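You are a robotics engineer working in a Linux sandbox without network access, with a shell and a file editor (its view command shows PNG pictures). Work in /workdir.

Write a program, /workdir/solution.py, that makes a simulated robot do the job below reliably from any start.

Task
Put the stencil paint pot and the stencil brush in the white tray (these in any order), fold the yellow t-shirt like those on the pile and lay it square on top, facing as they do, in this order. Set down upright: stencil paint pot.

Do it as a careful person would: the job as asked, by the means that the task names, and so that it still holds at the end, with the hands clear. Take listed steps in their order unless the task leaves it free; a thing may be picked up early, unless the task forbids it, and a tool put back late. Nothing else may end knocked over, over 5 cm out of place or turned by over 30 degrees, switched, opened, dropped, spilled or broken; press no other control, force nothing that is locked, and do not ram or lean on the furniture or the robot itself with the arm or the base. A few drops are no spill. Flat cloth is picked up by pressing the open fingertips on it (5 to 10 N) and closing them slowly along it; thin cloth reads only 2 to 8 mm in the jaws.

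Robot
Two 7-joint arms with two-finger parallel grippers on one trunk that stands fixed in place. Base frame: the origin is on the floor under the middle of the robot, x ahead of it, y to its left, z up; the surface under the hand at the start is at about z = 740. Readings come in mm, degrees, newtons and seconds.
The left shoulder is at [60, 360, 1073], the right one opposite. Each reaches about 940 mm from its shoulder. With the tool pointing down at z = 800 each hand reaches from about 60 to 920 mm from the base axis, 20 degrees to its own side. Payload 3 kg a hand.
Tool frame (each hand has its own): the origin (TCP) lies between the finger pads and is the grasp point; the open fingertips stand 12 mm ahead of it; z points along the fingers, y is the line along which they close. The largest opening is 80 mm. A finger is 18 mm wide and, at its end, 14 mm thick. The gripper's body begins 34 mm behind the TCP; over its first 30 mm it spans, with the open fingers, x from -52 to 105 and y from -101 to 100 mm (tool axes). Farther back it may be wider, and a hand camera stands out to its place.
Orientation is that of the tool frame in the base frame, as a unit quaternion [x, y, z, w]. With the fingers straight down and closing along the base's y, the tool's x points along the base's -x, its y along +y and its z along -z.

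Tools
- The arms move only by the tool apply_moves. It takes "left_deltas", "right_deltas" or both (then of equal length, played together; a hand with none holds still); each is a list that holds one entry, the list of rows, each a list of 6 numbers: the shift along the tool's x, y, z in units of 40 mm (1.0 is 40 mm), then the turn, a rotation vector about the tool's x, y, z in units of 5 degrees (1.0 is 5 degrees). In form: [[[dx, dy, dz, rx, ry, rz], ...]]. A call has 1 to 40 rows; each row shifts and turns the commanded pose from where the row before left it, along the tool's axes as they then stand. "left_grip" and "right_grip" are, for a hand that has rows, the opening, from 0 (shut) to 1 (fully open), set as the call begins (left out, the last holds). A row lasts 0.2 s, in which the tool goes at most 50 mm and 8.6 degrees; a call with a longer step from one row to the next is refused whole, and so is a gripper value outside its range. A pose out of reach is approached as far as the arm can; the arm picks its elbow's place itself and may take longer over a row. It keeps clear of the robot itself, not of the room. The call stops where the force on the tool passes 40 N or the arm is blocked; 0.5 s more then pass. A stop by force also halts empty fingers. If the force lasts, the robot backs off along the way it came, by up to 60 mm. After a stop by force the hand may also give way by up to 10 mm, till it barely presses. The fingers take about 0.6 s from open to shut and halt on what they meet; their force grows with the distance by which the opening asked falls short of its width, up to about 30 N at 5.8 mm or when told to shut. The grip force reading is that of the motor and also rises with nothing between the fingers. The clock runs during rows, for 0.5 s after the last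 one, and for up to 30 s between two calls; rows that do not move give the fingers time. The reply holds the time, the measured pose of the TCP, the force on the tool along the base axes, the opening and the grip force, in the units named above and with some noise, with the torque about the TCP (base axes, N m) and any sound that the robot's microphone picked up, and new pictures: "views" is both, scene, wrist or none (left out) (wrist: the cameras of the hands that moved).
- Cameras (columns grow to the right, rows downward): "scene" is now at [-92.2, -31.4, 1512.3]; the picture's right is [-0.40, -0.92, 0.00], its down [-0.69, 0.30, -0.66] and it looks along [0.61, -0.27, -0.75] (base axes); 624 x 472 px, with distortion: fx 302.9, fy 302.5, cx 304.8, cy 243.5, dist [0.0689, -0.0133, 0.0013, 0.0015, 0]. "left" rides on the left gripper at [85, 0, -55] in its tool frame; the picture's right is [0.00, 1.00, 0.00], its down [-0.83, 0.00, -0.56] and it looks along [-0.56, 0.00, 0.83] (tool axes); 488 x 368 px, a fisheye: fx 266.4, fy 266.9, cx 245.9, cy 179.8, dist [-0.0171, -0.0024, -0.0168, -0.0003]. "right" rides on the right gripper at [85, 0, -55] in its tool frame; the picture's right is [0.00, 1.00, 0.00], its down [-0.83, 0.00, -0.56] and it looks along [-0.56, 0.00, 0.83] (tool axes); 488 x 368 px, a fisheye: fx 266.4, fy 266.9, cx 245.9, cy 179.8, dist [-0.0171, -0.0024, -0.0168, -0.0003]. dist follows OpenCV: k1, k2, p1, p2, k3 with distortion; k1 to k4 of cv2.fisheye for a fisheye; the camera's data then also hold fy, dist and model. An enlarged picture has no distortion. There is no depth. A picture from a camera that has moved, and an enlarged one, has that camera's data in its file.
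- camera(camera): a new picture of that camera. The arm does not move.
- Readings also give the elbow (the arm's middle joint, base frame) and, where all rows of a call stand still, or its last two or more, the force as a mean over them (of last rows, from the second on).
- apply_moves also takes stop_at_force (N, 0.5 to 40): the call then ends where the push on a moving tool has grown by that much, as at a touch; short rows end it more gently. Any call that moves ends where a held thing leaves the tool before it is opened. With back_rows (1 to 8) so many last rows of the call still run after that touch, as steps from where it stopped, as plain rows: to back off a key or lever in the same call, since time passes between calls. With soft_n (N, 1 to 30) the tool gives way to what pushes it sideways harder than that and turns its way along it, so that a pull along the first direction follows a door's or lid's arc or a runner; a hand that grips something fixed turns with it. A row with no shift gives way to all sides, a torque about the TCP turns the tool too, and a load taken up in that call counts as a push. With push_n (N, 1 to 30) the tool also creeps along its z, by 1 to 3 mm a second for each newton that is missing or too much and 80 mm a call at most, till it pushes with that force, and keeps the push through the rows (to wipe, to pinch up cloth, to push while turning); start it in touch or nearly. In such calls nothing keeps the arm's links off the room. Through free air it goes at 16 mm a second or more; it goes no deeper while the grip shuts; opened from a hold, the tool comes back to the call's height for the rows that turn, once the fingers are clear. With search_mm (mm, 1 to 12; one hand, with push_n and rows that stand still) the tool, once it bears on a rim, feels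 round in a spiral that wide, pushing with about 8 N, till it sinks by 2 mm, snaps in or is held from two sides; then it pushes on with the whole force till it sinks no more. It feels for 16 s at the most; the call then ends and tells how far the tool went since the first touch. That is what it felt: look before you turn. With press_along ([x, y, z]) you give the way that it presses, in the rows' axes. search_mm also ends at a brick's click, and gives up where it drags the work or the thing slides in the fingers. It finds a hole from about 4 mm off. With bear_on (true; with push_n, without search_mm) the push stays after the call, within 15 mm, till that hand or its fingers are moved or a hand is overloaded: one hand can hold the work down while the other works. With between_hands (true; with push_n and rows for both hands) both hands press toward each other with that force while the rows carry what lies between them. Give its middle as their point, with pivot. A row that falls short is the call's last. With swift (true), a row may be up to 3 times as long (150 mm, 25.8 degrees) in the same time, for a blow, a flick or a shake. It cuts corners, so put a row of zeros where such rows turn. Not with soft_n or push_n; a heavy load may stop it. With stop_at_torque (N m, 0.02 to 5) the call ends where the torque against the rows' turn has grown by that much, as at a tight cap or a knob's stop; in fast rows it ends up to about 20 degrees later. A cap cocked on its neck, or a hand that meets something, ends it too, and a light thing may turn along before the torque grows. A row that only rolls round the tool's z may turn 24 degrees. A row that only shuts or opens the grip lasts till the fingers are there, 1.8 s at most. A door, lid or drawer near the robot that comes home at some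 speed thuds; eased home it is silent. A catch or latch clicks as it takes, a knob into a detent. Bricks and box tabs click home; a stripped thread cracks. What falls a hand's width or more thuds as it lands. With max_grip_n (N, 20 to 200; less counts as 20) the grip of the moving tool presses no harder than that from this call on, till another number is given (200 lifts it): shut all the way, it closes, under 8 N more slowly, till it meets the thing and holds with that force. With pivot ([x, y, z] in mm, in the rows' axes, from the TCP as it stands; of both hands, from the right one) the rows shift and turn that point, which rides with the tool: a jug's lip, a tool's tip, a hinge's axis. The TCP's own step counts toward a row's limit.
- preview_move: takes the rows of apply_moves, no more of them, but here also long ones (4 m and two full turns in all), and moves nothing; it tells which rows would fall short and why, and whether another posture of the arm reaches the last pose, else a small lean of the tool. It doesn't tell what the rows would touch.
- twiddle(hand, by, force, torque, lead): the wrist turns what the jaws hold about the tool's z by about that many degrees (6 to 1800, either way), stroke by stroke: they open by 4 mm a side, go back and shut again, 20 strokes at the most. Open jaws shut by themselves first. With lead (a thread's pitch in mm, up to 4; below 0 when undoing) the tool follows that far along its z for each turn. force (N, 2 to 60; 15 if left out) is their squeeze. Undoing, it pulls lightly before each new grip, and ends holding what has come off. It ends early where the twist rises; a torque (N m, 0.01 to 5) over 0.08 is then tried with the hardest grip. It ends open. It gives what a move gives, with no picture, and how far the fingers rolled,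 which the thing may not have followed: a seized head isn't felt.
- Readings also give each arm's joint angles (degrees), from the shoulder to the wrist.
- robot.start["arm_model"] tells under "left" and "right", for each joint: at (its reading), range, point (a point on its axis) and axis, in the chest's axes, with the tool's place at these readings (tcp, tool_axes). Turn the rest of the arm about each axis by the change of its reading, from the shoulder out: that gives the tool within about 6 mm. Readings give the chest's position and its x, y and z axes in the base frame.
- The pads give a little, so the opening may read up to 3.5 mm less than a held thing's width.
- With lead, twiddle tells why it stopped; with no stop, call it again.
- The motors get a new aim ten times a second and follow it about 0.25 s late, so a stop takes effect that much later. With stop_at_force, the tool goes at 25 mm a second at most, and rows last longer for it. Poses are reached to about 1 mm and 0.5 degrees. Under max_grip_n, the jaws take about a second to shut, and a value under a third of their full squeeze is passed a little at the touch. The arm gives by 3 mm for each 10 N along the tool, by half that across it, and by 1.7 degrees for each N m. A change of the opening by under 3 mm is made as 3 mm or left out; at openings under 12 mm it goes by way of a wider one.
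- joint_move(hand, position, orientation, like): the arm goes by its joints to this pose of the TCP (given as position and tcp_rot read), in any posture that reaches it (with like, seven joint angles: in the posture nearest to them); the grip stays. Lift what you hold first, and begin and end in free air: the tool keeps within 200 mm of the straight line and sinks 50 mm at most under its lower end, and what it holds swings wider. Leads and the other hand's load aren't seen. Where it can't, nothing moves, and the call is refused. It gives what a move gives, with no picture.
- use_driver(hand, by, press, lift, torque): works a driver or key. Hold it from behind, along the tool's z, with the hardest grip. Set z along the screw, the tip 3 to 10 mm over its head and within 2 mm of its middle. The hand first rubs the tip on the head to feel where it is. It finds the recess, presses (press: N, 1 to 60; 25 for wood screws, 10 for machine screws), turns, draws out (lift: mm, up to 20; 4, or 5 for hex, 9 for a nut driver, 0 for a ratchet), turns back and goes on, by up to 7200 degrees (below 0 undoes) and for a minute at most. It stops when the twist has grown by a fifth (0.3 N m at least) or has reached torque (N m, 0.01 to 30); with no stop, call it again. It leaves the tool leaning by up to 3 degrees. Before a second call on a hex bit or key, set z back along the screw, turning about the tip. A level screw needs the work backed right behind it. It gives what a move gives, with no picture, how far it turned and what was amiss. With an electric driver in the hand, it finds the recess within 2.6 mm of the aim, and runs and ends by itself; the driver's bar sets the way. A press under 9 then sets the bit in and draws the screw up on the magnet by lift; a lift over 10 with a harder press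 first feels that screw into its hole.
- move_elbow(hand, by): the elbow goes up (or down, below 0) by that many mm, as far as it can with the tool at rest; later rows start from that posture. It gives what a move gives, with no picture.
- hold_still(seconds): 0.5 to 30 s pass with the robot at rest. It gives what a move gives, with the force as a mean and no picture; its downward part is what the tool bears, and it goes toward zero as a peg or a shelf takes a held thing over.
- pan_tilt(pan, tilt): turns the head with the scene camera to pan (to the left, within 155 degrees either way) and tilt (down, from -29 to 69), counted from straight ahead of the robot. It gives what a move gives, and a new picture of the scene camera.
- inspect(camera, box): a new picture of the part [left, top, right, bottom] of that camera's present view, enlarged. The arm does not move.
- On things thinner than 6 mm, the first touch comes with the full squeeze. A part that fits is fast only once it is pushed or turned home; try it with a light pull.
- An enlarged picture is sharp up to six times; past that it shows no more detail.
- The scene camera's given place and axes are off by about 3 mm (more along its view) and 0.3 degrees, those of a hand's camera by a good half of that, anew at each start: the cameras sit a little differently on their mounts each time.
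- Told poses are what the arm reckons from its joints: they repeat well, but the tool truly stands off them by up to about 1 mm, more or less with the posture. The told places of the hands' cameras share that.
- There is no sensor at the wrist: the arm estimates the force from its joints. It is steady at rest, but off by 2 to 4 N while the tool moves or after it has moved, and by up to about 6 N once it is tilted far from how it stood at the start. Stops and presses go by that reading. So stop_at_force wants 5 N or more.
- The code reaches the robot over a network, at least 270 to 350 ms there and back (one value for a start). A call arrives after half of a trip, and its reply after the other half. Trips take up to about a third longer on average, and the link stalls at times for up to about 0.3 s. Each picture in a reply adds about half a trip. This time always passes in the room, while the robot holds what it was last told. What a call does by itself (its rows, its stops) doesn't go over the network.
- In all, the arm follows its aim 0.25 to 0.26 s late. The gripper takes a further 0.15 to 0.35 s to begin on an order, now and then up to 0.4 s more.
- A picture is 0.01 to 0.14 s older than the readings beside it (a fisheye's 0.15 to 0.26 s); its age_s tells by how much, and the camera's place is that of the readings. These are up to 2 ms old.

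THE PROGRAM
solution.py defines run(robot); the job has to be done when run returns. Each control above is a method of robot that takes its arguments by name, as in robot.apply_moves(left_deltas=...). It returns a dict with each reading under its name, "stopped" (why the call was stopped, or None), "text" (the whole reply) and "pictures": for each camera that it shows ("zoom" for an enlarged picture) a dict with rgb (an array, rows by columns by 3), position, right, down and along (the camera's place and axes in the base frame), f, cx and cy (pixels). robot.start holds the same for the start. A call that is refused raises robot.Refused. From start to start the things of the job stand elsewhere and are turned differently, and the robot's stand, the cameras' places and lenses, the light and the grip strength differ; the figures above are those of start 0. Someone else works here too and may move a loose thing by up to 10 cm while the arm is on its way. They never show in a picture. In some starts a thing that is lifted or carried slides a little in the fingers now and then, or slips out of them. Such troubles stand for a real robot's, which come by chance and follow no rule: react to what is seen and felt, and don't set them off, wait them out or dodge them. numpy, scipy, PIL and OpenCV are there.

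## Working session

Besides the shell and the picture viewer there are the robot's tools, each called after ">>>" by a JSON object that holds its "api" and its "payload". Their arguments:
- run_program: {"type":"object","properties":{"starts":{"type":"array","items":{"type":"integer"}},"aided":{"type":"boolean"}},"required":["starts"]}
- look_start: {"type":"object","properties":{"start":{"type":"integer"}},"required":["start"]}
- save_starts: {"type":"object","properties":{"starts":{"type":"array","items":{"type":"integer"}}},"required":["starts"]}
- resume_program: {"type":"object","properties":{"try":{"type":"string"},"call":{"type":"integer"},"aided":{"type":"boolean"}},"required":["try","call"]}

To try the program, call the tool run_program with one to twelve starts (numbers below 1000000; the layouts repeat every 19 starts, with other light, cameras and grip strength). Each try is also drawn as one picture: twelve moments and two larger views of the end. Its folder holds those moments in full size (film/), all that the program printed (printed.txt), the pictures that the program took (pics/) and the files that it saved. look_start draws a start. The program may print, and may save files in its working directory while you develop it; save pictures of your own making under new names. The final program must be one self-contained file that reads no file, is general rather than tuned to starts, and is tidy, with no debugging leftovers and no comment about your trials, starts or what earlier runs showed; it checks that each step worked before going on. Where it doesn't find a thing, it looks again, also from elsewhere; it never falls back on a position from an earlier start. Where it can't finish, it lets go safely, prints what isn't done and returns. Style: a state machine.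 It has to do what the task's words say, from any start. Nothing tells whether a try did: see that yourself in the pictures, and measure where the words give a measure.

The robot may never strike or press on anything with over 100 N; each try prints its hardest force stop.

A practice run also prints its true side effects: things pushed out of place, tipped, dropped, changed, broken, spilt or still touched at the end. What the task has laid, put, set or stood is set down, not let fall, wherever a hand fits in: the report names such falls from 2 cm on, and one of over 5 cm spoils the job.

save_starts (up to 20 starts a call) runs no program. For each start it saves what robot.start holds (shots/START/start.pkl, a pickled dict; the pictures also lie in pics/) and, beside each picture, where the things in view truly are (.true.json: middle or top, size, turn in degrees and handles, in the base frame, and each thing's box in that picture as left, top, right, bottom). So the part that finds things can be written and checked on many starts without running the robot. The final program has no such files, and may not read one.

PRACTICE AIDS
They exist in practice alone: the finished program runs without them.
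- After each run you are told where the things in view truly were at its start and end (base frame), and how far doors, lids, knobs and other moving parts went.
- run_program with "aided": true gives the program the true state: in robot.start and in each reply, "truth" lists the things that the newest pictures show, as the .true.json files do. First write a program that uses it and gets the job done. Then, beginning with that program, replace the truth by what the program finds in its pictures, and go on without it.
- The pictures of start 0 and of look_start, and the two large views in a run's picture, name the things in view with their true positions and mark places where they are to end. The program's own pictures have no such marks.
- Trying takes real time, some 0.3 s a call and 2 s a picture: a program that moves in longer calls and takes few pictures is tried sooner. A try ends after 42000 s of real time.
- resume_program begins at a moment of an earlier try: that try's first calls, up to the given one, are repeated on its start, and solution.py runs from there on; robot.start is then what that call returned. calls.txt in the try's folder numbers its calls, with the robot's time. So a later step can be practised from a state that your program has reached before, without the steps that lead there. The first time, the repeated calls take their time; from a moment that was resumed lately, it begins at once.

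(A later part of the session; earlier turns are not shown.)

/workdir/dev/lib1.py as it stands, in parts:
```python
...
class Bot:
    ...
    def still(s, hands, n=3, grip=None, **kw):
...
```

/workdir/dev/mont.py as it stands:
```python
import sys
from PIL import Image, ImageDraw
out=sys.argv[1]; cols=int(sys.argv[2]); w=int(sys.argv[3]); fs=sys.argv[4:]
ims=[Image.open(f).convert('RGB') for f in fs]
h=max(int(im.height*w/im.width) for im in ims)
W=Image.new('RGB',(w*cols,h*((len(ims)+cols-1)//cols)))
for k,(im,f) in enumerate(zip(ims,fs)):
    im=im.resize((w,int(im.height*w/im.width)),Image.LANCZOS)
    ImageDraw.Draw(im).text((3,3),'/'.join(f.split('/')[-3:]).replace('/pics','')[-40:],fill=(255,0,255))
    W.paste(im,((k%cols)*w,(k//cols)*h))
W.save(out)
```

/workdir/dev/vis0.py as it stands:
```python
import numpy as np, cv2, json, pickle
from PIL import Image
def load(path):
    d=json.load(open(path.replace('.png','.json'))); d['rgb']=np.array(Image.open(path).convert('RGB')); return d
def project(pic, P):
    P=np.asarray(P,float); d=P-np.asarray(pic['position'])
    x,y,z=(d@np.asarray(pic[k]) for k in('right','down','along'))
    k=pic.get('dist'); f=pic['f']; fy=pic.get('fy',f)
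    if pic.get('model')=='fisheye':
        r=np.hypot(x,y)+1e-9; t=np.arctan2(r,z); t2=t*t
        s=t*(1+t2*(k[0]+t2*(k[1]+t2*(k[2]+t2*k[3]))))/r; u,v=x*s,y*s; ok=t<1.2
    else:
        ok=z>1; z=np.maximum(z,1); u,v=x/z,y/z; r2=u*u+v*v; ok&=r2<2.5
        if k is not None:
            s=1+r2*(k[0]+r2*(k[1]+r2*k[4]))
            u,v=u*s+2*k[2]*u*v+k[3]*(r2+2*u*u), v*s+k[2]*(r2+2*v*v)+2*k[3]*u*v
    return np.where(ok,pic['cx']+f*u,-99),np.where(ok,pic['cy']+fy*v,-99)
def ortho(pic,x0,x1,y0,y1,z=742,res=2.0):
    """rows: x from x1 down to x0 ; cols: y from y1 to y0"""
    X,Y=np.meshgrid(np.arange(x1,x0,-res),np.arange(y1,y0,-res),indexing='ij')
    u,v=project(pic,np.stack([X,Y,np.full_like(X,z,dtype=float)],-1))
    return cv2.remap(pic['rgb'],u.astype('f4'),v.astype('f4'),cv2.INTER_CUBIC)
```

View /workdir/pics/m.png

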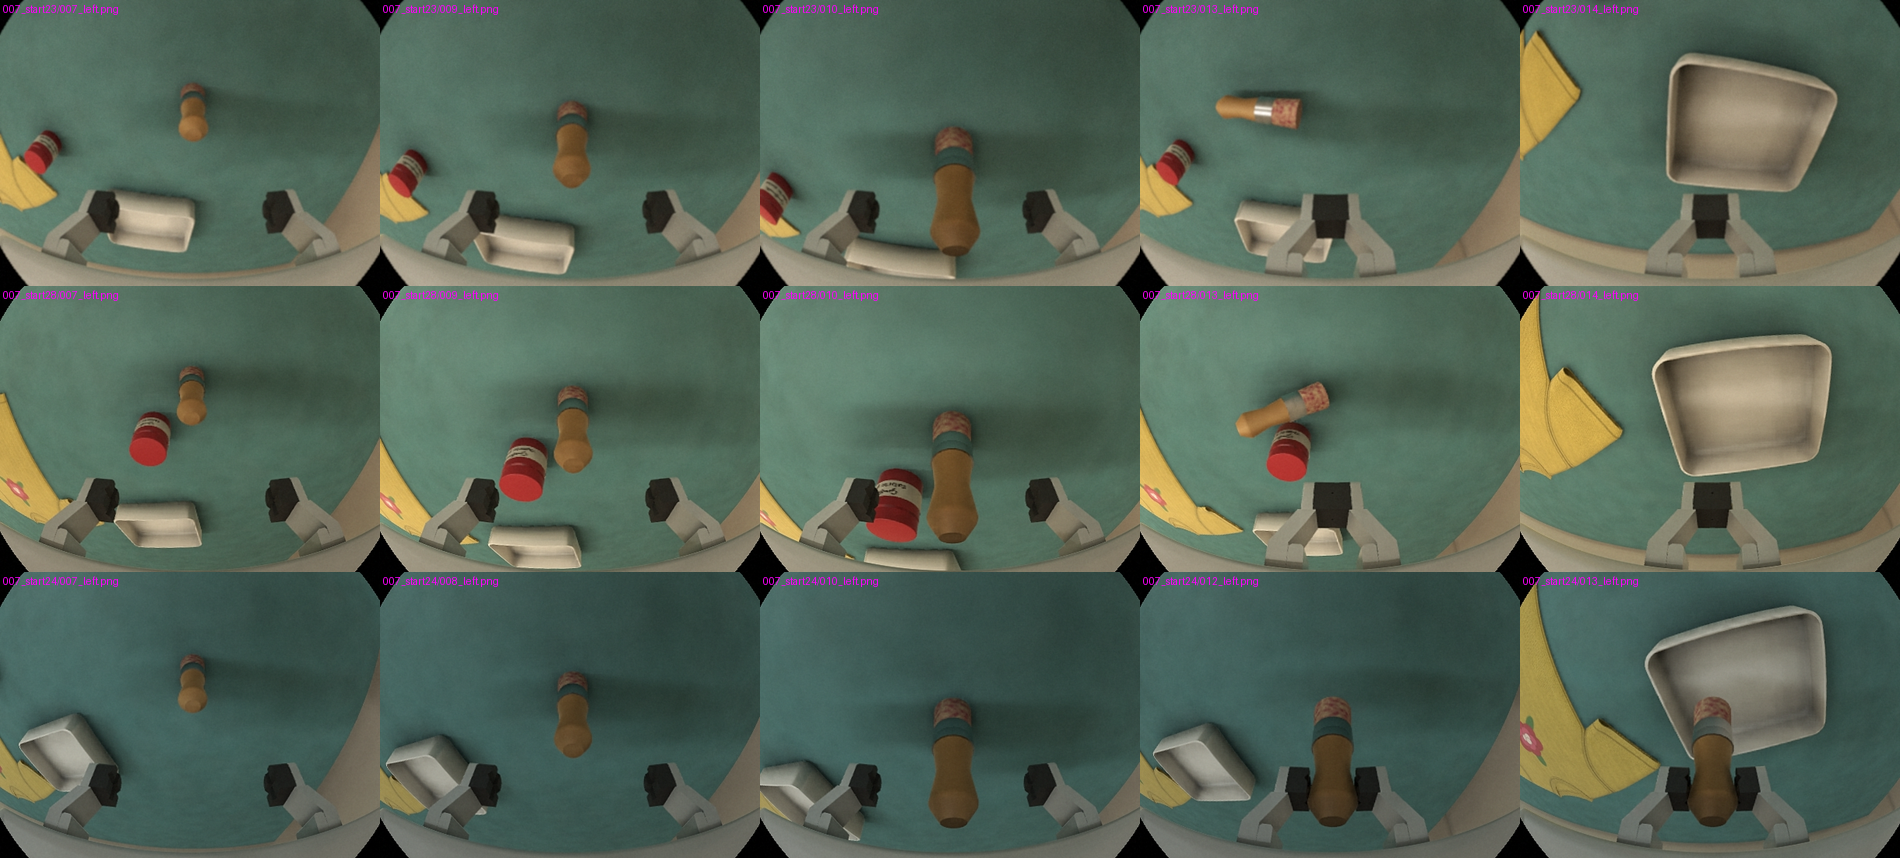

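```bash
cd /workdir/dev
cat > t3.py <<'E'
from vis0 import *
import glob
def chroma(rgb):
    f=cv2.GaussianBlur(rgb.astype('f4'),(0,0),0.8)+4
    return np.log(f[...,0]/f[...,1]),np.log(f[...,2]/f[...,1]),np.log(f[...,1])
for s in range(19,31):
    d=f'/workdir/runs/007_start{s}'; T=json.load(open(d+'/truth_survey.json')); T.update({k:v for k,v in json.load(open(d+'/truth_pile.json')).items() if k not in T})
    for c in ('scene','left','right'):
        if s%3 and c=='right':continue
        p=load(d+f'/pics/002_{c}.png'); a,b,l=chroma(p['rgb']); m=a<-0.2
        ref=[np.median(x[m]) for x in (a,b,l)]
        out=f'{s} {c:5s} tab {ref[0]:.2f} {ref[1]:.2f} {np.exp(ref[2]):.0f}|'
        pts={'shirt':np.array(T['yellow t-shirt']['centre'])-[100,0,0],'lid':np.array(T['stencil paint pot']['centre'])+[0,0,26],'wood':np.array(T['stencil brush']['centre'])+[0,0,28],'tray':np.array(T['white tray']['centre'])+[20,0,-16],'pile':np.array(T['folded yellow t-shirt1']['centre'])+[30,50,10]}
        for k,q in pts.items():
            u,v=project(p,q); u,v=int(round(float(u))),int(round(float(v)))
            if 0<=u<a.shape[1] and 0<=v<a.shape[0] and (c=='scene' or (c=='left')==(k in('lid','wood','tray'))): out+=f' {k} '+' '.join(f'{x[v,u]-r:.2f}' for x,r in zip((a,b,l),ref))+'|'
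        print(out)
E
python3 t3.py; cd ..; python3 dev/mont.py pics/m.png 4 470 runs/007_start{19,22,28}/pics/{002_scene,002_left,002_right,004_right}.png
```

```text
19 scene tab -0.29 -0.12 121| shirt 0.48 -0.62 0.31| lid 1.49 0.08 -0.88| wood 0.56 -0.37 -0.09| tray 0.36 -0.02 0.48| pile 0.47 -0.57 0.44|
19 left  tab -0.31 -0.13 115| lid 1.32 0.07 -0.61| wood 0.60 -0.42 -0.10| tray 0.35 -0.01 0.58|
20 scene tab -0.26 -0.15 124| shirt 0.48 -0.64 0.28| lid 1.47 0.08 -0.83| wood 0.56 -0.35 -0.09| tray 0.35 -0.01 0.51| pile 0.46 -0.61 0.37|
20 left  tab -0.25 -0.12 124| lid 1.02 0.09 -0.23| wood 0.57 -0.37 0.06| tray 0.34 -0.01 0.59|
21 scene tab -0.25 -0.16 110| shirt 0.48 -0.66 0.28| lid 1.47 0.08 -0.79| wood 0.57 -0.35 -0.08| tray 0.36 -0.01 0.50| pile 0.47 -0.62 0.39|
21 left  tab -0.30 -0.15 78| lid 1.07 0.09 -0.23| wood 0.61 -0.37 0.05| tray 0.36 -0.01 0.60|
21 right tab -0.26 -0.13 125| shirt 0.48 -0.69 0.19| pile 0.47 -0.70 0.27|
22 scene tab -0.30 -0.12 108| shirt 0.48 -0.66 0.27| lid 1.48 0.06 -0.82| wood 0.63 -0.43 -0.23| tray 0.36 -0.01 0.52| pile 0.47 -0.55 0.44|
22 left  tab -0.32 -0.11 93| lid 1.05 0.08 -0.23| wood 0.59 -0.39 0.01| tray 0.36 -0.01 0.60|
23 scene tab -0.28 -0.13 128| shirt 0.47 -0.66 0.29| lid 1.47 0.07 -0.86| wood 0.56 -0.37 -0.15| tray 0.36 -0.01 0.49| pile 0.47 -0.61 0.22|
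23 left  tab -0.27 -0.14 105| lid 1.43 0.07 -0.72| wood 0.58 -0.39 0.02| tray 0.36 -0.01 0.60|
24 scene tab -0.25 -0.10 114| shirt 0.48 -0.65 0.30| lid 1.47 0.08 -0.81| wood 0.43 -0.25 -0.12| tray 0.36 -0.01 0.53| pile 0.48 -0.64 0.32|
24 left  tab -0.36 -0.06 97| lid 1.30 0.09 -0.54| wood 0.58 -0.36 0.11| tray 0.36 -0.01 0.60|
24 right tab -0.31 -0.09 115| shirt 0.48 -0.67 0.18| pile 0.49 -0.74 0.16|
25 scene tab -0.35 -0.07 127| shirt 0.48 -0.64 0.24| lid 1.47 0.08 -0.86| wood 0.60 -0.37 -0.05| tray 0.36 -0.02 0.49| pile 0.47 -0.55 0.42|
25 left  tab -0.32 -0.09 115| lid 1.16 0.09 -0.44| wood 0.61 -0.44 -0.18| tray 0.35 -0.01 0.58|
26 scene tab -0.33 -0.11 114| shirt 0.49 -0.68 0.30| lid 1.50 0.07 -0.95| wood 0.59 -0.37 -0.13| tray 0.37 -0.02 0.48| pile 0.48 -0.60 0.38|
26 left  tab -0.33 -0.10 89| lid 1.52 0.07 -0.87| wood 0.62 -0.44 -0.08| tray 0.36 -0.02 0.61|
27 scene tab -0.35 -0.10 118| shirt 0.49 -0.64 0.25| lid 1.39 0.10 -0.67| wood 0.58 -0.40 -0.10| tray 0.36 -0.01 0.50| pile 0.48 -0.59 0.40|
27 left  tab -0.29 -0.10 100| lid 1.03 0.08 -0.19| wood 0.56 -0.37 0.17| tray 0.36 0.00 0.61|
27 right tab -0.28 -0.13 119| shirt 0.49 -0.69 0.11| pile 0.48 -0.69 0.31|
28 scene tab -0.25 -0.15 130| shirt 0.48 -0.64 0.28| lid 1.50 0.05 -0.97| wood 0.57 -0.42 -0.01| tray 0.35 -0.01 0.49| pile 0.47 -0.56 0.27|
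28 left  tab -0.27 -0.16 109| lid 1.37 0.07 -0.71| tray 0.35 -0.00 0.60|
29 scene tab -0.27 -0.15 123| shirt 0.48 -0.64 0.28| lid 1.47 0.08 -0.86| wood 0.58 -0.36 -0.11| tray 0.36 -0.01 0.47| pile 0.48 -0.62 0.19|
29 left  tab -0.32 -0.12 128| lid 1.13 0.08 -0.39| wood 0.56 -0.33 0.15| tray 0.35 -0.01 0.59|
30 scene tab -0.31 -0.07 125| shirt 0.48 -0.65 0.26| lid 1.39 -0.09 -0.81| wood 0.51 -0.27 0.05| tray 0.36 -0.02 0.48| pile 0.48 -0.61 0.23|
30 left  tab -0.31 -0.08 104| lid 1.40 0.07 -0.69| wood 0.56 -0.34 0.19| tray 0.36 -0.01 0.59|
30 right tab -0.30 -0.08 125| shirt 0.48 -0.66 0.20| pile 0.48 -0.71 0.23|
```

View /workdir/pics/m.png

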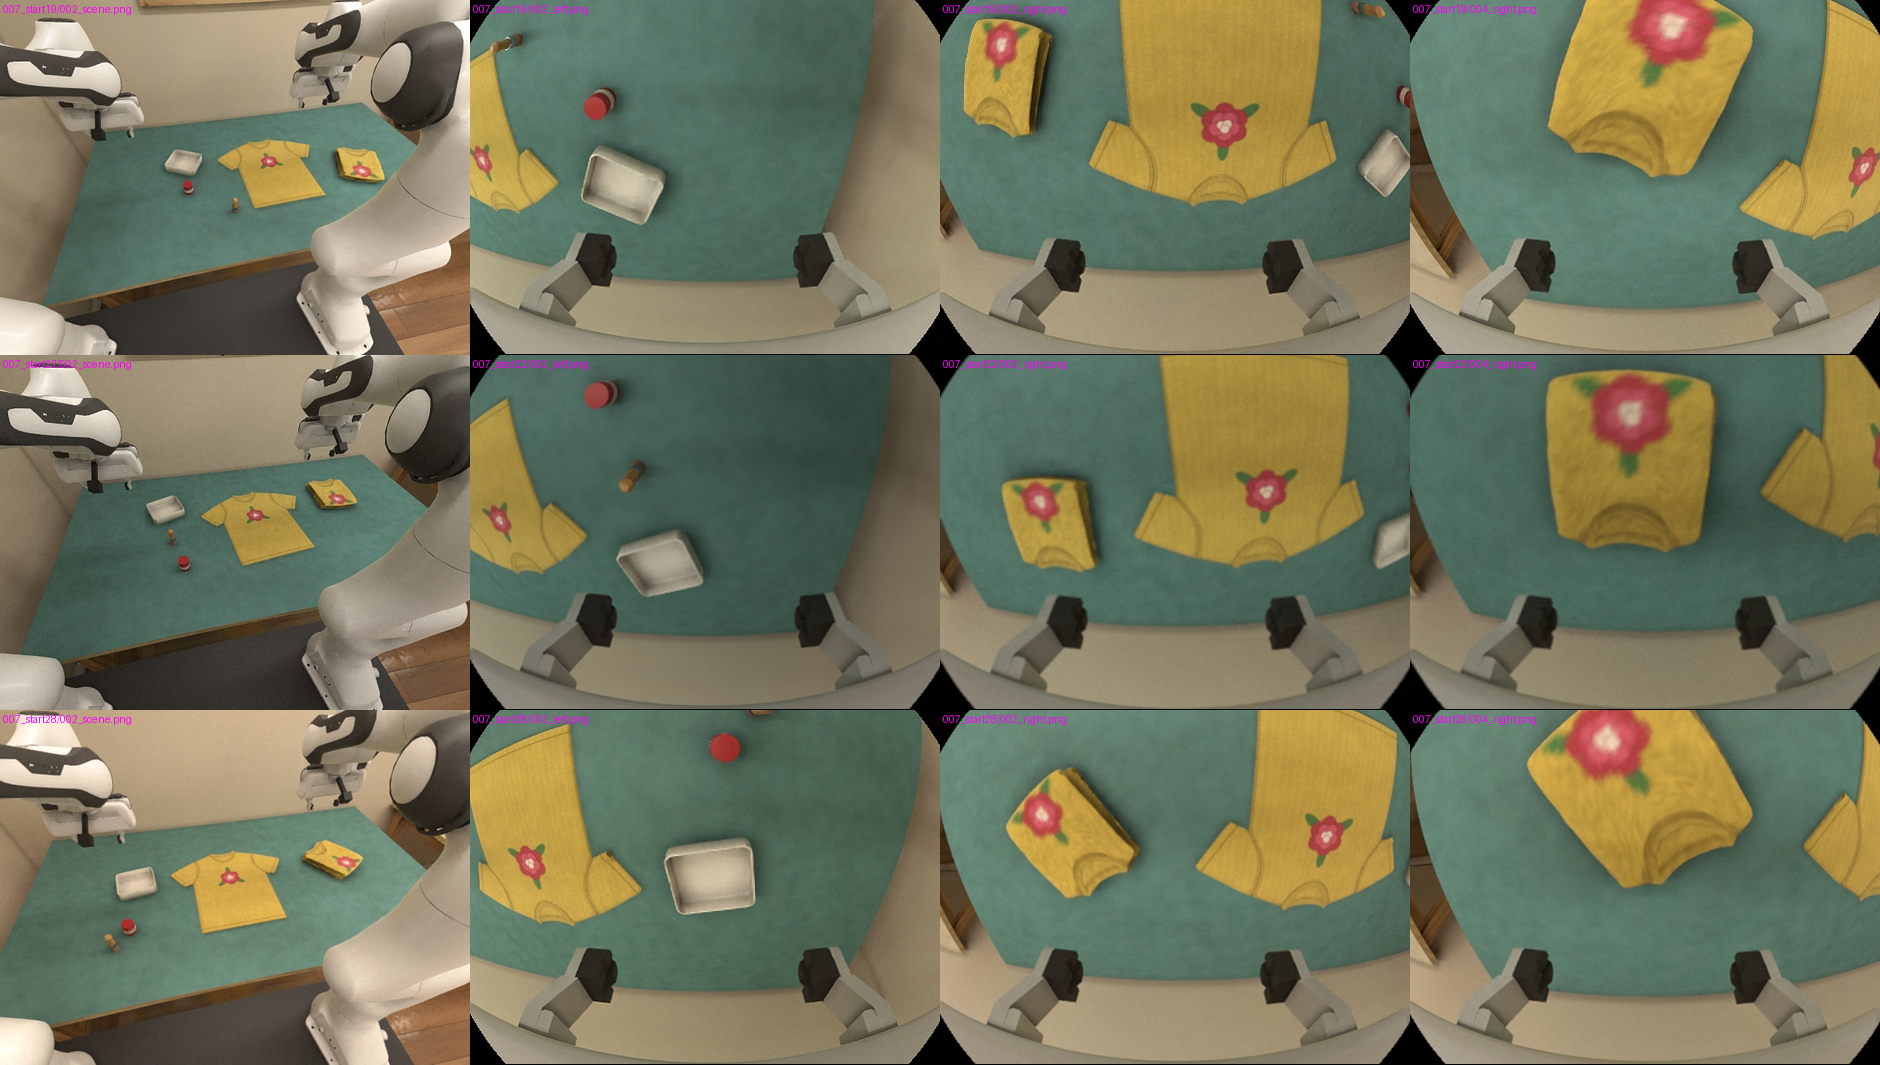

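```bash
cd /workdir; ls; ls dev runs; cat dev/lib1.py
```

```text
dev
pics
runs
shots
solution.py
start0
tab.py
dev:
e1.py
e2.py
e3.py
e4.py
kin.py
lib0.py
lib1.py
mont.py
oview.py
t1.py
t2.py
t3.py
vis0.py

runs:
002_start1
003_start18
004_start18
005_start18
005_start4
005_start5
006_start18
007_start19
007_start20
007_start21
007_start22
007_start23
007_start24
007_start25
007_start26
007_start27
007_start28
007_start29
007_start30
import numpy as np, cv2, time
from scipy.spatial.transform import Rotation as Rot
from PIL import Image

DOWN = np.diag([-1.0, 1.0, -1.0])
TABLE = 740.0
SHOULDER = {'left': np.array([60., 360.]), 'right': np.array([60., -360.])}
def V(*a): return np.array(a, float)
def dirv(d): return V(np.cos(np.radians(d)), np.sin(np.radians(d)))
def ang(v): return float(np.degrees(np.arctan2(v[1], v[0])))
def wrap(a): return (a + 180) % 360 - 180
def P(xy, z, yaw, lean=(0, 0)): return V(xy[0], xy[1], z, yaw, lean[0], lean[1])
def rot(q):
    return Rot.from_rotvec(np.radians([q[5], -q[4], 0])).as_matrix() @ Rot.from_euler('z', q[3], degrees=True).as_matrix() @ DOWN
T0 = time.time()
class Bot:
    def __init__(s, robot):
        s.r = robot; s.last = robot.start
        s.state = dict(robot.start); s.off = {'left': np.zeros(3), 'right': np.zeros(3)}
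    def upd(s, rep):
        s.last = rep; s.state.update(rep)
        if rep.get('stopped') and 'as much as was asked' not in rep['stopped']: print('   STOPPED', rep['stopped'])
        for l in rep['text'].split('\n'):
            if any(w in l for w in ('reach', 'short', 'sound', 'heard', 'slip', 'left the')): print('   NOTE', l)
        return rep
    def pose(s, h):
        p = np.array(s.state[h+'_position'], float); R = Rot.from_quat(s.state[h+'_tcp_rot']).as_matrix()
        z = R[:, 2]; n = np.hypot(z[0], z[1]); lean = z[:2]/max(n, 1e-9)*np.degrees(np.arctan2(n, -z[2]))
        Y = Rot.from_rotvec(np.radians([lean[1], -lean[0], 0])).as_matrix().T @ R @ DOWN
        mid = ang(p[:2]-SHOULDER[h]) + (45 if h == 'right' else -45)
        return np.r_[p, mid + wrap(ang(Y[:, 0])-mid), lean]
    def path(s, ways, step=40, turn=7.5, grip=None, views='none', **kw):
        cur = {h: s.pose(h) for h in ways}
        for h in ways: cur[h][:3] += s.off[h]; s.off[h] = np.zeros(3)
        seq = {h: [cur[h]] for h in ways}
        for k in range(len(next(iter(ways.values())))):
            n = 1
            for h in ways:
                d = ways[h][k]-seq[h][-1]
                n = max(n, int(np.ceil(np.linalg.norm(d[:3])/step)), int(np.ceil(np.linalg.norm(d[3:])/turn)))
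            for h in ways:
                a = seq[h][-1]
                seq[h] += [a+(ways[h][k]-a)*i/n for i in range(1, n+1)]
        rows = {h: [[float(v) for v in np.r_[rot(a).T@(b[:3]-a[:3])/40, np.degrees(Rot.from_matrix(rot(a).T@rot(b)).as_rotvec())/5]] for a, b in zip(q, q[1:])] for h, q in seq.items()}
        N = len(next(iter(rows.values())))
        for a in range(0, N, 40):
            args = dict(kw)
            for h in ways:
                args[h+'_deltas'] = [rows[h][a:a+40]]
                if grip is not None: args[h+'_grip'] = (grip[h] if isinstance(grip, dict) else grip)/80
            rep = s.upd(s.r.apply_moves(views=views if a+40 >= N else 'none', **args))
            if rep['stopped']: break
        for h in ways:
            e = np.linalg.norm(s.pose(h)[:3]-seq[h][-1][:3])
            if e > 4 and not rep['stopped']: print('   short', h, s.pose(h).round(), 'wanted', seq[h][-1].round())
        return rep
    def go(s, left=None, right=None, **kw):
        return s.path({h: q if isinstance(q, list) else [q] for h, q in (('left', left), ('right', right)) if q is not None}, **kw)
    def still(s, hands, n=3, grip=None, **kw):
        args = dict(kw)
        for h in hands:
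            args[h+'_deltas'] = [[[0.0]*6]*n]
            if grip is not None: args[h+'_grip'] = grip/80
        rep = s.upd(s.r.apply_moves(**args))
        if 'push_n' in kw:
            for h in hands: s.off[h] = rot(s.pose(h))[:, 2]*0.3*kw['push_n']
        return rep
    def show(s, tag, hands=('left','right')):
        print(tag, 't', s.state['t'], 'wall %.0f' % (time.time()-T0), *[f"| {h[0]} {s.state[h+'_position']} F{s.state[h+'_contact_force']} gap {s.state[h+'_finger_gap']} q{[round(a) for a in s.state[h+'_joint angles']]}" for h in hands], flush=True)
    def cam(s, c): return s.upd(s.r.camera(camera=c))['pictures'][c]
    def zoom(s, c, box): return s.upd(s.r.inspect(camera=c, box=[int(b) for b in box]))['pictures']['zoom']
def truth(rep, name):
    for t in rep.get('truth', []):
        if t['name'] == name: return t
def sh(rep):
    t=truth(rep,'yellow t-shirt')
    if t: print('   shirt',{k:v for k,v in t.items() if k in('centre','own_corners','neck','top_z','lies_open')})
    return t
class Frame:
    def __init__(s, o, a): s.o = np.array(o, float); s.a = a; s.U = dirv(a); s.V = dirv(a+90)
    def __call__(s, u, v): return s.o + u*s.U + v*s.V
def shirt_frame(t):
    c = np.array(t['own_corners'])[:, :2]; h = (c[0]+c[1])/2
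    return Frame(h, ang(np.array(t['neck'][:2])-h))
def up(q, dz): return q + V(0, 0, dz, 0, 0, 0)
def tidy(b):
    T = {n: truth(b.r.start, n) for n in ('stencil brush', 'stencil paint pot', 'white tray')}
    if T['white tray'] is None: T['white tray'] = {'centre': [826, 205, 0], 'yaw': -90}
    c = V(*T['white tray']['centre'][:2]); ax = dirv(T['white tray']['yaw'])
    if ax[1] < 0: ax = -ax
    for n, z, spot in (('stencil brush', 808, c+40*ax), ('stencil paint pot', 782, c-36*ax)):
        p = V(*T[n]['centre'][:2]); yaw = ang(ax)
        yaw = yaw if n != 'stencil brush' else 0
        b.go(left=[P(p, 900, yaw), P(p, z, yaw)], grip=60)
        b.still(['left'], 1, grip=0); b.show('grip '+n, ['left'])
        b.go(left=[P(p, z+100, yaw), P(spot, z+100, yaw), P(spot, z+5, yaw)])
        b.still(['left'], 1, grip=55)
        b.go(left=P(spot, 930, yaw))
def pinch(b, hands, push=7):
    b.still(hands, 3, push_n=push); b.show('pressed', hands)
    b.still(hands, 4, grip=0, push_n=push); b.show('pinched', hands)
```

```bash
cd /workdir; cat dev/e2.py; echo ------------; cat dev/e3.py; echo -----------; cat dev/e4.py; echo ----------; cat dev/kin.py; echo ---------; cat dev/vis0.py; cat dev/mont.py dev/oview.py
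```

```text
def run(robot):
    b = Bot(robot)
    F = shirt_frame(sh(robot.start))
    var = {458: 0, 559: 1, 426: 2, 425: 2, 560: 1}[int(round(F.o[0]))]
    opening = (45, 32, 60)[var]
    if var == 2: 
        b.upd(robot.pan_tilt(pan=0, tilt=50)); b.go(left=P((500,350),1050,0),views='both'); robot.start['truth']=b.last['truth']
    tidy(b); b.show('tidied')
    G = Frame((300, -260), F.a)
    if var == 0:
        q = P(F(25, 0), 756, F.a)
        b.go(right=[up(q, 100), q], left=[P((350,200),950,0)]*2)
        b.still(['right'], 3, push_n=6); b.show('pressed')
        b.go(right=P(G(25, 0), b.pose('right')[2]-2, G.a), step=20, push_n=6); b.show('slid')
    else:
        l, r = P(F(25, 120), 756, F.a-90), P(F(25, -120), 756, F.a+90)
        b.go(left=[up(l, 100), l], right=[up(r, 100), r], grip=25)
        b.still(['left', 'right'], 3, push_n=6); b.show('pressed')
        b.go(left=P(G(25, 120), b.pose('left')[2]-2, G.a-90), right=P(G(25, -120), b.pose('right')[2]-2, G.a+90), step=20, push_n=6); b.show('slid')
        b.go(left=up(b.pose('left'), 60), right=up(b.pose('right'), 60))
    b.go(left=[up(b.pose('left'), 40), P((300,100),950,-30)], right=[up(b.pose('right'), 40), P((480,-300),1050,0)], views='both', grip=opening); b.show('look')
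    F = shirt_frame(sh(b.last))
    l, r = P(F(18, 95), 756, F.a), P(F(403, 95), 756, F.a+180)
    b.go(left=[up(l, 100), l], right=[up(r, 100), r]); b.show('down')
    pinch(b, ['left', 'right'])
    D = 385
    def both(G, z, lean=0):
        return dict(left=P(G(-D/2, 0), z, G.a, lean*G.V), right=P(G(D/2, 0), z, G.a+180, lean*G.V))
    def seq(*ws): return {h: [w[h] for w in ws] for h in ws[0]}
    H = Frame(F(18+D/2, 95), F.a)
    b.path(seq(both(H, 770), both(Frame(H(0, -60), F.a-10), 900)), step=25, views='both'); sh(b.last); b.show('lifting')
    E = Frame((340, -130), -75)
    b.path(seq(both(Frame(H(0, -60), F.a-25), 1120), both(Frame(E(0, 330), E.a), 1120)), step=30, views='both'); sh(b.last); b.show('hanging')
    b.path(seq(both(Frame(E(0, 320), E.a), 1085), both(Frame(E(0, 230), E.a), 1000), both(Frame(E(0, 140), E.a), 905), both(Frame(E(0, 50), E.a), 810), both(E, 765, 12)), step=22, views='both'); sh(b.last); b.show('laid')
    b.still(['left', 'right'], 1, grip=25)
    b.path(seq(both(Frame(E(0, -15), E.a), 800, 12), both(Frame(E(0, 60), E.a), 1000)), views='both'); sh(b.last); b.show('free')
    b.zoom('scene', (150, 150, 450, 377))
------------
def seq(*ws): return {h: [w[h] for w in ws] for h in ws[0]}
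def run(robot):
    b = Bot(robot); b.show('start')
    G = Frame(V(504,129)-166*dirv(14.5), -75.5)
    b.go(right=P((520,-330),900,105), left=P((450,120),900,-75), grip=45); b.show('out')
    vl, vr, ur = 166-10, 250-14, 325
    l, r = P(G(16, vl), 756, G.a), P(G(ur, vr), 756, G.a+180)
    b.go(left=[up(l, 60), l], right=[up(r, 60), r]); b.show('down')
    pinch(b, ['left', 'right'])
    fl = 100
    ws = []
    for t in np.radians([20, 45, 70, 95, 120, 145, 165, 180]):
        w = {}
        for h, u, v, yaw in (('left', 16, vl, G.a), ('right', ur, vr, G.a+180)):
            L = v-fl
            w[h] = P(G(u, fl+L*np.cos(t)), 757+0.8*L*np.sin(t)+(10 if h=='left' else 14)*t/np.pi, yaw)
        ws.append(w)
    b.path(seq(*ws[:4]), step=25, views='wrist'); b.show('mid')
    b.path(seq(*ws[4:]), step=25, views='wrist'); b.show('over'); sh(b.last)
    b.still(['left', 'right'], 1, grip=25)
    w = ws[-1]
    b.path(seq({h: q+np.r_[-12*G.V, 35, 0, 0, 0] for h, q in w.items()}, dict(left=P(G(60, 0), 1000, G.a), right=P(G(380, 60), 1000, G.a+180))), views='both'); sh(b.last); b.show('free')
    # half fold
    def two(G, u, z, lean=15, v0=5, w=68):
        return dict(left=P(G(u, v0+w), z, G.a-90, -lean*G.V), right=P(G(u, v0-w), z, G.a+90, lean*G.V))
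    b.path(seq(dict(left=P(G(0, 140), 900, G.a-90), right=P(G(200, -20), 900, G.a+90)), two(G, 10, 830), two(G, 10, 766)), grip=50); b.show('down')
    pinch(b, ['left', 'right'])
    H = Frame(G(-110, 20), G.a)
    b.path(seq(two(G, 0, 770), two(H, 10, 772)), step=25, views='scene'); sh(b.last); b.show('dragged')
    ws = [two(H, 212-202*np.cos(t), 760+150*np.sin(t)+20*t/np.pi) for t in np.radians([20, 45, 70, 95, 120, 145, 165, 180])]
    b.path(seq(*ws), step=28, views='both'); b.show('over'); sh(b.last)
    b.still(['left', 'right'], 1, grip=28)
    b.path(seq(two(H, 430, 820), dict(left=P((400, 200), 950, -60), right=P(H(380, 20), 980, G.a+180))), views='both'); sh(b.last); b.show('free')
-----------
import json
def run(robot):
    b = Bot(robot); T = {}
    def note(tag):
        for t in b.last.get('truth', []):
            k = t['name'] + (str(int(t['centre'][2] > 760)) if 'folded' in t['name'] else '')
            if k in T and 'centre' in t and np.linalg.norm(V(*t['centre'])-V(*T[k]['centre'])) > 3: print(tag, 'moved', k, T[k]['centre'], t['centre'], t.get('tilt'))
            T[k] = t
        json.dump(T, open(f'truth_{tag}.json', 'w'))
    note('start')
    b.upd(robot.pan_tilt(pan=-12, tilt=48)); note('pan')
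    b.go(left=P((540, 210), 1100, 0), right=P((600, -480), 1100, 0), views='both'); note('survey')
    c = V(*T['white tray']['centre'][:2]); ax = dirv(T['white tray']['yaw'])
    b.go(left=P(c-V(30, 0), 930, 0), right=P((640, -640), 1000, 0), views='wrist'); note('tray')
    p = V(*T['folded yellow t-shirt1']['centre'][:2])
    b.go(right=P(p+V(20,0)-V(40,-20)*(np.linalg.norm(p-SHOULDER['right'])>720), 980, 0), views='wrist'); note('pile')
    b.go(right=P((520, -560), 1080, 0))
    c = V(*T['white tray']['centre'][:2]); ax = dirv(T['white tray']['yaw'])
    if not -120 < ang(ax) <= 60: ax = -ax
    rad = (c-SHOULDER['left'])/np.linalg.norm(c-SHOULDER['left']); c = c-15*rad
    for n, z, spot in (('stencil brush', 808, c+38*ax), ('stencil paint pot', 782, c-34*ax)):
        yaw = ang(ax)-180 if False else 0
        if n != 'stencil brush': yaw = ang(ax)
        if n != 'stencil brush' and yaw < 0: spot = spot
        p = V(*T[n]['centre'][:2])
        b.go(left=P(p, 900, yaw), grip=80, views='wrist'); note(n[-3:]+'_above')
        p = V(*T[n]['centre'][:2])
        b.go(left=P(p, z+45, yaw), views='wrist'); note(n[-3:]+'_near')
        p = V(*T[n]['centre'][:2])
        b.go(left=[P(p, z+45, yaw), P(p, z, yaw)], views='wrist'); note(n[-3:]+'_at')
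        b.still(['left'], 1, grip=0); b.show('grip '+n, ['left'])
        b.go(left=[P(p, z+70, yaw)], views='wrist'); note(n[-3:]+'_lift'); b.show('lift', ['left'])
        b.go(left=[P(spot, z+70, yaw)], views='wrist'); note(n[-3:]+'_over'); b.show('over', ['left'])
        b.go(left=[P(spot, z+14, yaw)])
        b.go(left=[P(spot, z-4, yaw)], step=4, stop_at_force=5); b.show('set', ['left'])
        b.still(['left'], 1, grip=55)
        b.go(left=P(spot, 930, yaw), views='wrist'); note(n[-3:]+'_done')
        if n == 'stencil brush' and ang(ax) > 75: pass
----------
import numpy as np, pickle
from scipy.spatial.transform import Rotation as Rot
M=pickle.load(open('/workdir/shots/0/start.pkl','rb'))['arm_model']
CH=np.array([0,0,1073.])
def fk(h,q):
    m=M[h]; R=np.eye(3); t=np.zeros(3); pts=[]; ax=[]
    for p,a,d in zip(m['point'],m['axis'],np.array(q)-m['at']):
        p=R@np.array(p)+t; a=R@np.array(a); a/=np.linalg.norm(a); pts.append(p+CH); ax.append(a)
        Q=Rot.from_rotvec(a*np.radians(d)).as_matrix(); R=Q@R; t=Q@(t-p)+p
    return R@np.array(m['tcp'])+t+CH, R@np.array(m['tool_axes']).T, np.array(pts), np.array(ax)
def ik(h,q,p,R,it=30,null=0.0):
    q=np.array(q,float); lo,hi=np.array(M[h]['range']).T
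    for _ in range(it):
        P,Q,pts,ax=fk(h,q); e=np.r_[(p-P)/300,Rot.from_matrix(R@Q.T).as_rotvec()]
        if np.abs(e).max()<1e-4: break
        J=np.vstack([np.cross(ax,P-pts).T/300,ax.T])
        dq=J.T@np.linalg.solve(J@J.T+1e-3*np.eye(6),e)
        q=np.clip(q+np.degrees(np.clip(dq,-.3,.3)),lo,hi)
    return q,np.linalg.norm(e[:3])*300
if __name__=='__main__':
    from lib1 import rot,P
    for lean in (0,15,-15):
      print('lean',lean)
      for z in (756,800,900,1000,1120):
        q=[0,10,0,120,0,45,0]; row=[]
        for r in (820,800,780,740,600,500,440,400,360,330,300):
            q2,e=ik('right',[0,10,0,120,0,45,0],np.array([60+r,-360,z]),rot(P((0,0),0,0,(lean,0))),it=100)
            row.append(f'{r}:{q2[3]:.0f}/{q2[5]:.0f}'+('!' if e>1 else ''))
        print(z,*row)
---------
import numpy as np, cv2, json, pickle
from PIL import Image
def load(path):
    d=json.load(open(path.replace('.png','.json'))); d['rgb']=np.array(Image.open(path).convert('RGB')); return d
def project(pic, P):
    P=np.asarray(P,float); d=P-np.asarray(pic['position'])
    x,y,z=(d@np.asarray(pic[k]) for k in('right','down','along'))
    k=pic.get('dist'); f=pic['f']; fy=pic.get('fy',f)
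    if pic.get('model')=='fisheye':
        r=np.hypot(x,y)+1e-9; t=np.arctan2(r,z); t2=t*t
        s=t*(1+t2*(k[0]+t2*(k[1]+t2*(k[2]+t2*k[3]))))/r; u,v=x*s,y*s; ok=t<1.2
    else:
        ok=z>1; z=np.maximum(z,1); u,v=x/z,y/z; r2=u*u+v*v; ok&=r2<2.5
        if k is not None:
            s=1+r2*(k[0]+r2*(k[1]+r2*k[4]))
            u,v=u*s+2*k[2]*u*v+k[3]*(r2+2*u*u), v*s+k[2]*(r2+2*v*v)+2*k[3]*u*v
    return np.where(ok,pic['cx']+f*u,-99),np.where(ok,pic['cy']+fy*v,-99)
def ortho(pic,x0,x1,y0,y1,z=742,res=2.0):
    """rows: x from x1 down to x0 ; cols: y from y1 to y0"""
    X,Y=np.meshgrid(np.arange(x1,x0,-res),np.arange(y1,y0,-res),indexing='ij')
    u,v=project(pic,np.stack([X,Y,np.full_like(X,z,dtype=float)],-1))
    return cv2.remap(pic['rgb'],u.astype('f4'),v.astype('f4'),cv2.INTER_CUBIC)
import sys
from PIL import Image, ImageDraw
out=sys.argv[1]; cols=int(sys.argv[2]); w=int(sys.argv[3]); fs=sys.argv[4:]
ims=[Image.open(f).convert('RGB') for f in fs]
h=max(int(im.height*w/im.width) for im in ims)
W=Image.new('RGB',(w*cols,h*((len(ims)+cols-1)//cols)))
for k,(im,f) in enumerate(zip(ims,fs)):
    im=im.resize((w,int(im.height*w/im.width)),Image.LANCZOS)
    ImageDraw.Draw(im).text((3,3),'/'.join(f.split('/')[-3:]).replace('/pics','')[-40:],fill=(255,0,255))
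    W.paste(im,((k%cols)*w,(k//cols)*h))
W.save(out)
import sys
from vis0 import *
# oview.py out x0 x1 y0 y1 z res files...
out=sys.argv[1]; x0,x1,y0,y1,z,res=map(float,sys.argv[2:8]); T=[]
for f in sys.argv[8:]:
    o=ortho(load(f),x0,x1,y0,y1,z=z,res=res).copy()
    for x in np.arange(np.ceil(x0/100)*100,x1,100):
        for y in np.arange(np.ceil(y0/100)*100,y1,100):
            c=(int((y1-y)/res),int((x1-x)/res)); cv2.drawMarker(o,c,(0,0,255),cv2.MARKER_CROSS,7); 
            if x%200==0 and y%200==0: cv2.putText(o,f'{x:.0f},{y:.0f}',c,0,0.4,(0,0,255),1)
    cv2.putText(o,'/'.join(f.split('/')[-3::2]),(4,14),0,0.45,(255,0,255),1)
    T.append(o)
n=max(1,int(1900//T[0].shape[1]))
n=min(n,len(T))
while len(T)%n: T.append(T[0]*0)
Image.fromarray(np.vstack([np.hstack(T[i:i+n]) for i in range(0,len(T),n)])).save(out)
```

```bash
cd /workdir; ls runs/005_start18 runs/005_start18/pics runs/005_start18/film | head -80; cat runs/005_start18/calls.txt; ls runs/007_start19 runs/007_start19/pics; cat shots/18/*scene.true.json 2>/dev/null || ls shots/18 shots/18/pics
```

```text
runs/005_start18:
calls.txt
film
film.png
pics
printed.txt
solution.py

runs/005_start18/film:
00_0s.png
01_8s.png
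02_15s.png
03_20s.png
04_26s.png
05_33s.png
06_39s.png
07_46s.png
08_52s.png
09_59s.png
10_64s.png
11_65s.png

runs/005_start18/pics:
000_left.json
000_left.png
000_right.json
000_right.png
000_scene.json
000_scene.png
018_left.json
018_left.png
018_right.json
018_right.png
018_scene.json
018_scene.png
023_left.json
023_left.png
023_right.json
023_right.png
023_scene.json
023_scene.png
024_left.json
024_left.png
024_right.json
024_right.png
024_scene.json
024_scene.png
025_left.json
025_left.png
025_right.json
025_right.png
025_scene.json
025_scene.png
027_left.json
027_left.png
027_right.json
027_right.png
027_scene.json
027_scene.png
028_zoom.json
028_zoom.png
1 2.9 s apply_moves
2 4.5 s apply_moves
3 8.4 s apply_moves
4 9.8 s apply_moves
5 11.2 s apply_moves
6 14.8 s apply_moves
7 16.6 s apply_moves
8 19.8 s apply_moves
9 21.2 s apply_moves
10 22.8 s apply_moves
11 26.4 s apply_moves
12 27.8 s apply_moves
13 30.4 s apply_moves
14 32.5 s apply_moves
15 39.3 s apply_moves
16 40.7 s apply_moves
17 44.1 s apply_moves
18 46.5 s apply_moves
19 52.4 s apply_moves
20 58.8 s apply_moves
21 61.0 s apply_moves
22 64.1 s apply_moves
23 64.8 s inspect
runs/007_start19:
calls.txt
film
film.png
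pics
printed.txt
solution.py
truth_pan.json
truth_pile.json
truth_pot_above.json
truth_pot_at.json
truth_pot_done.json
truth_pot_lift.json
truth_pot_near.json
truth_pot_over.json
truth_start.json
truth_survey.json
truth_tray.json
truth_ush_above.json
truth_ush_at.json
truth_ush_done.json
truth_ush_lift.json
truth_ush_near.json
truth_ush_over.json

runs/007_start19/pics:
000_left.json
000_left.png
000_right.json
000_right.png
000_scene.json
000_scene.png
001_scene.json
001_scene.png
002_left.json
002_left.png
002_right.json
002_right.png
002_scene.json
002_scene.png
003_left.json
003_left.png
003_right.json
003_right.png
004_right.json
004_right.png
007_left.json
007_left.png
009_left.json
009_left.png
010_left.json
010_left.png
013_left.json
013_left.png
014_left.json
014_left.png
019_left.json
019_left.png
020_left.json
020_left.png
022_left.json
022_left.png
023_left.json
023_left.png
026_left.json
026_left.png
027_left.json
027_left.png
032_left.json
032_left.png
shots/18:
pics
start.pkl

shots/18/pics:
000_left.json
000_left.png
000_left.true.json
000_right.json
000_right.png
000_right.true.json
000_scene.json
000_scene.png
000_scene.true.json
```

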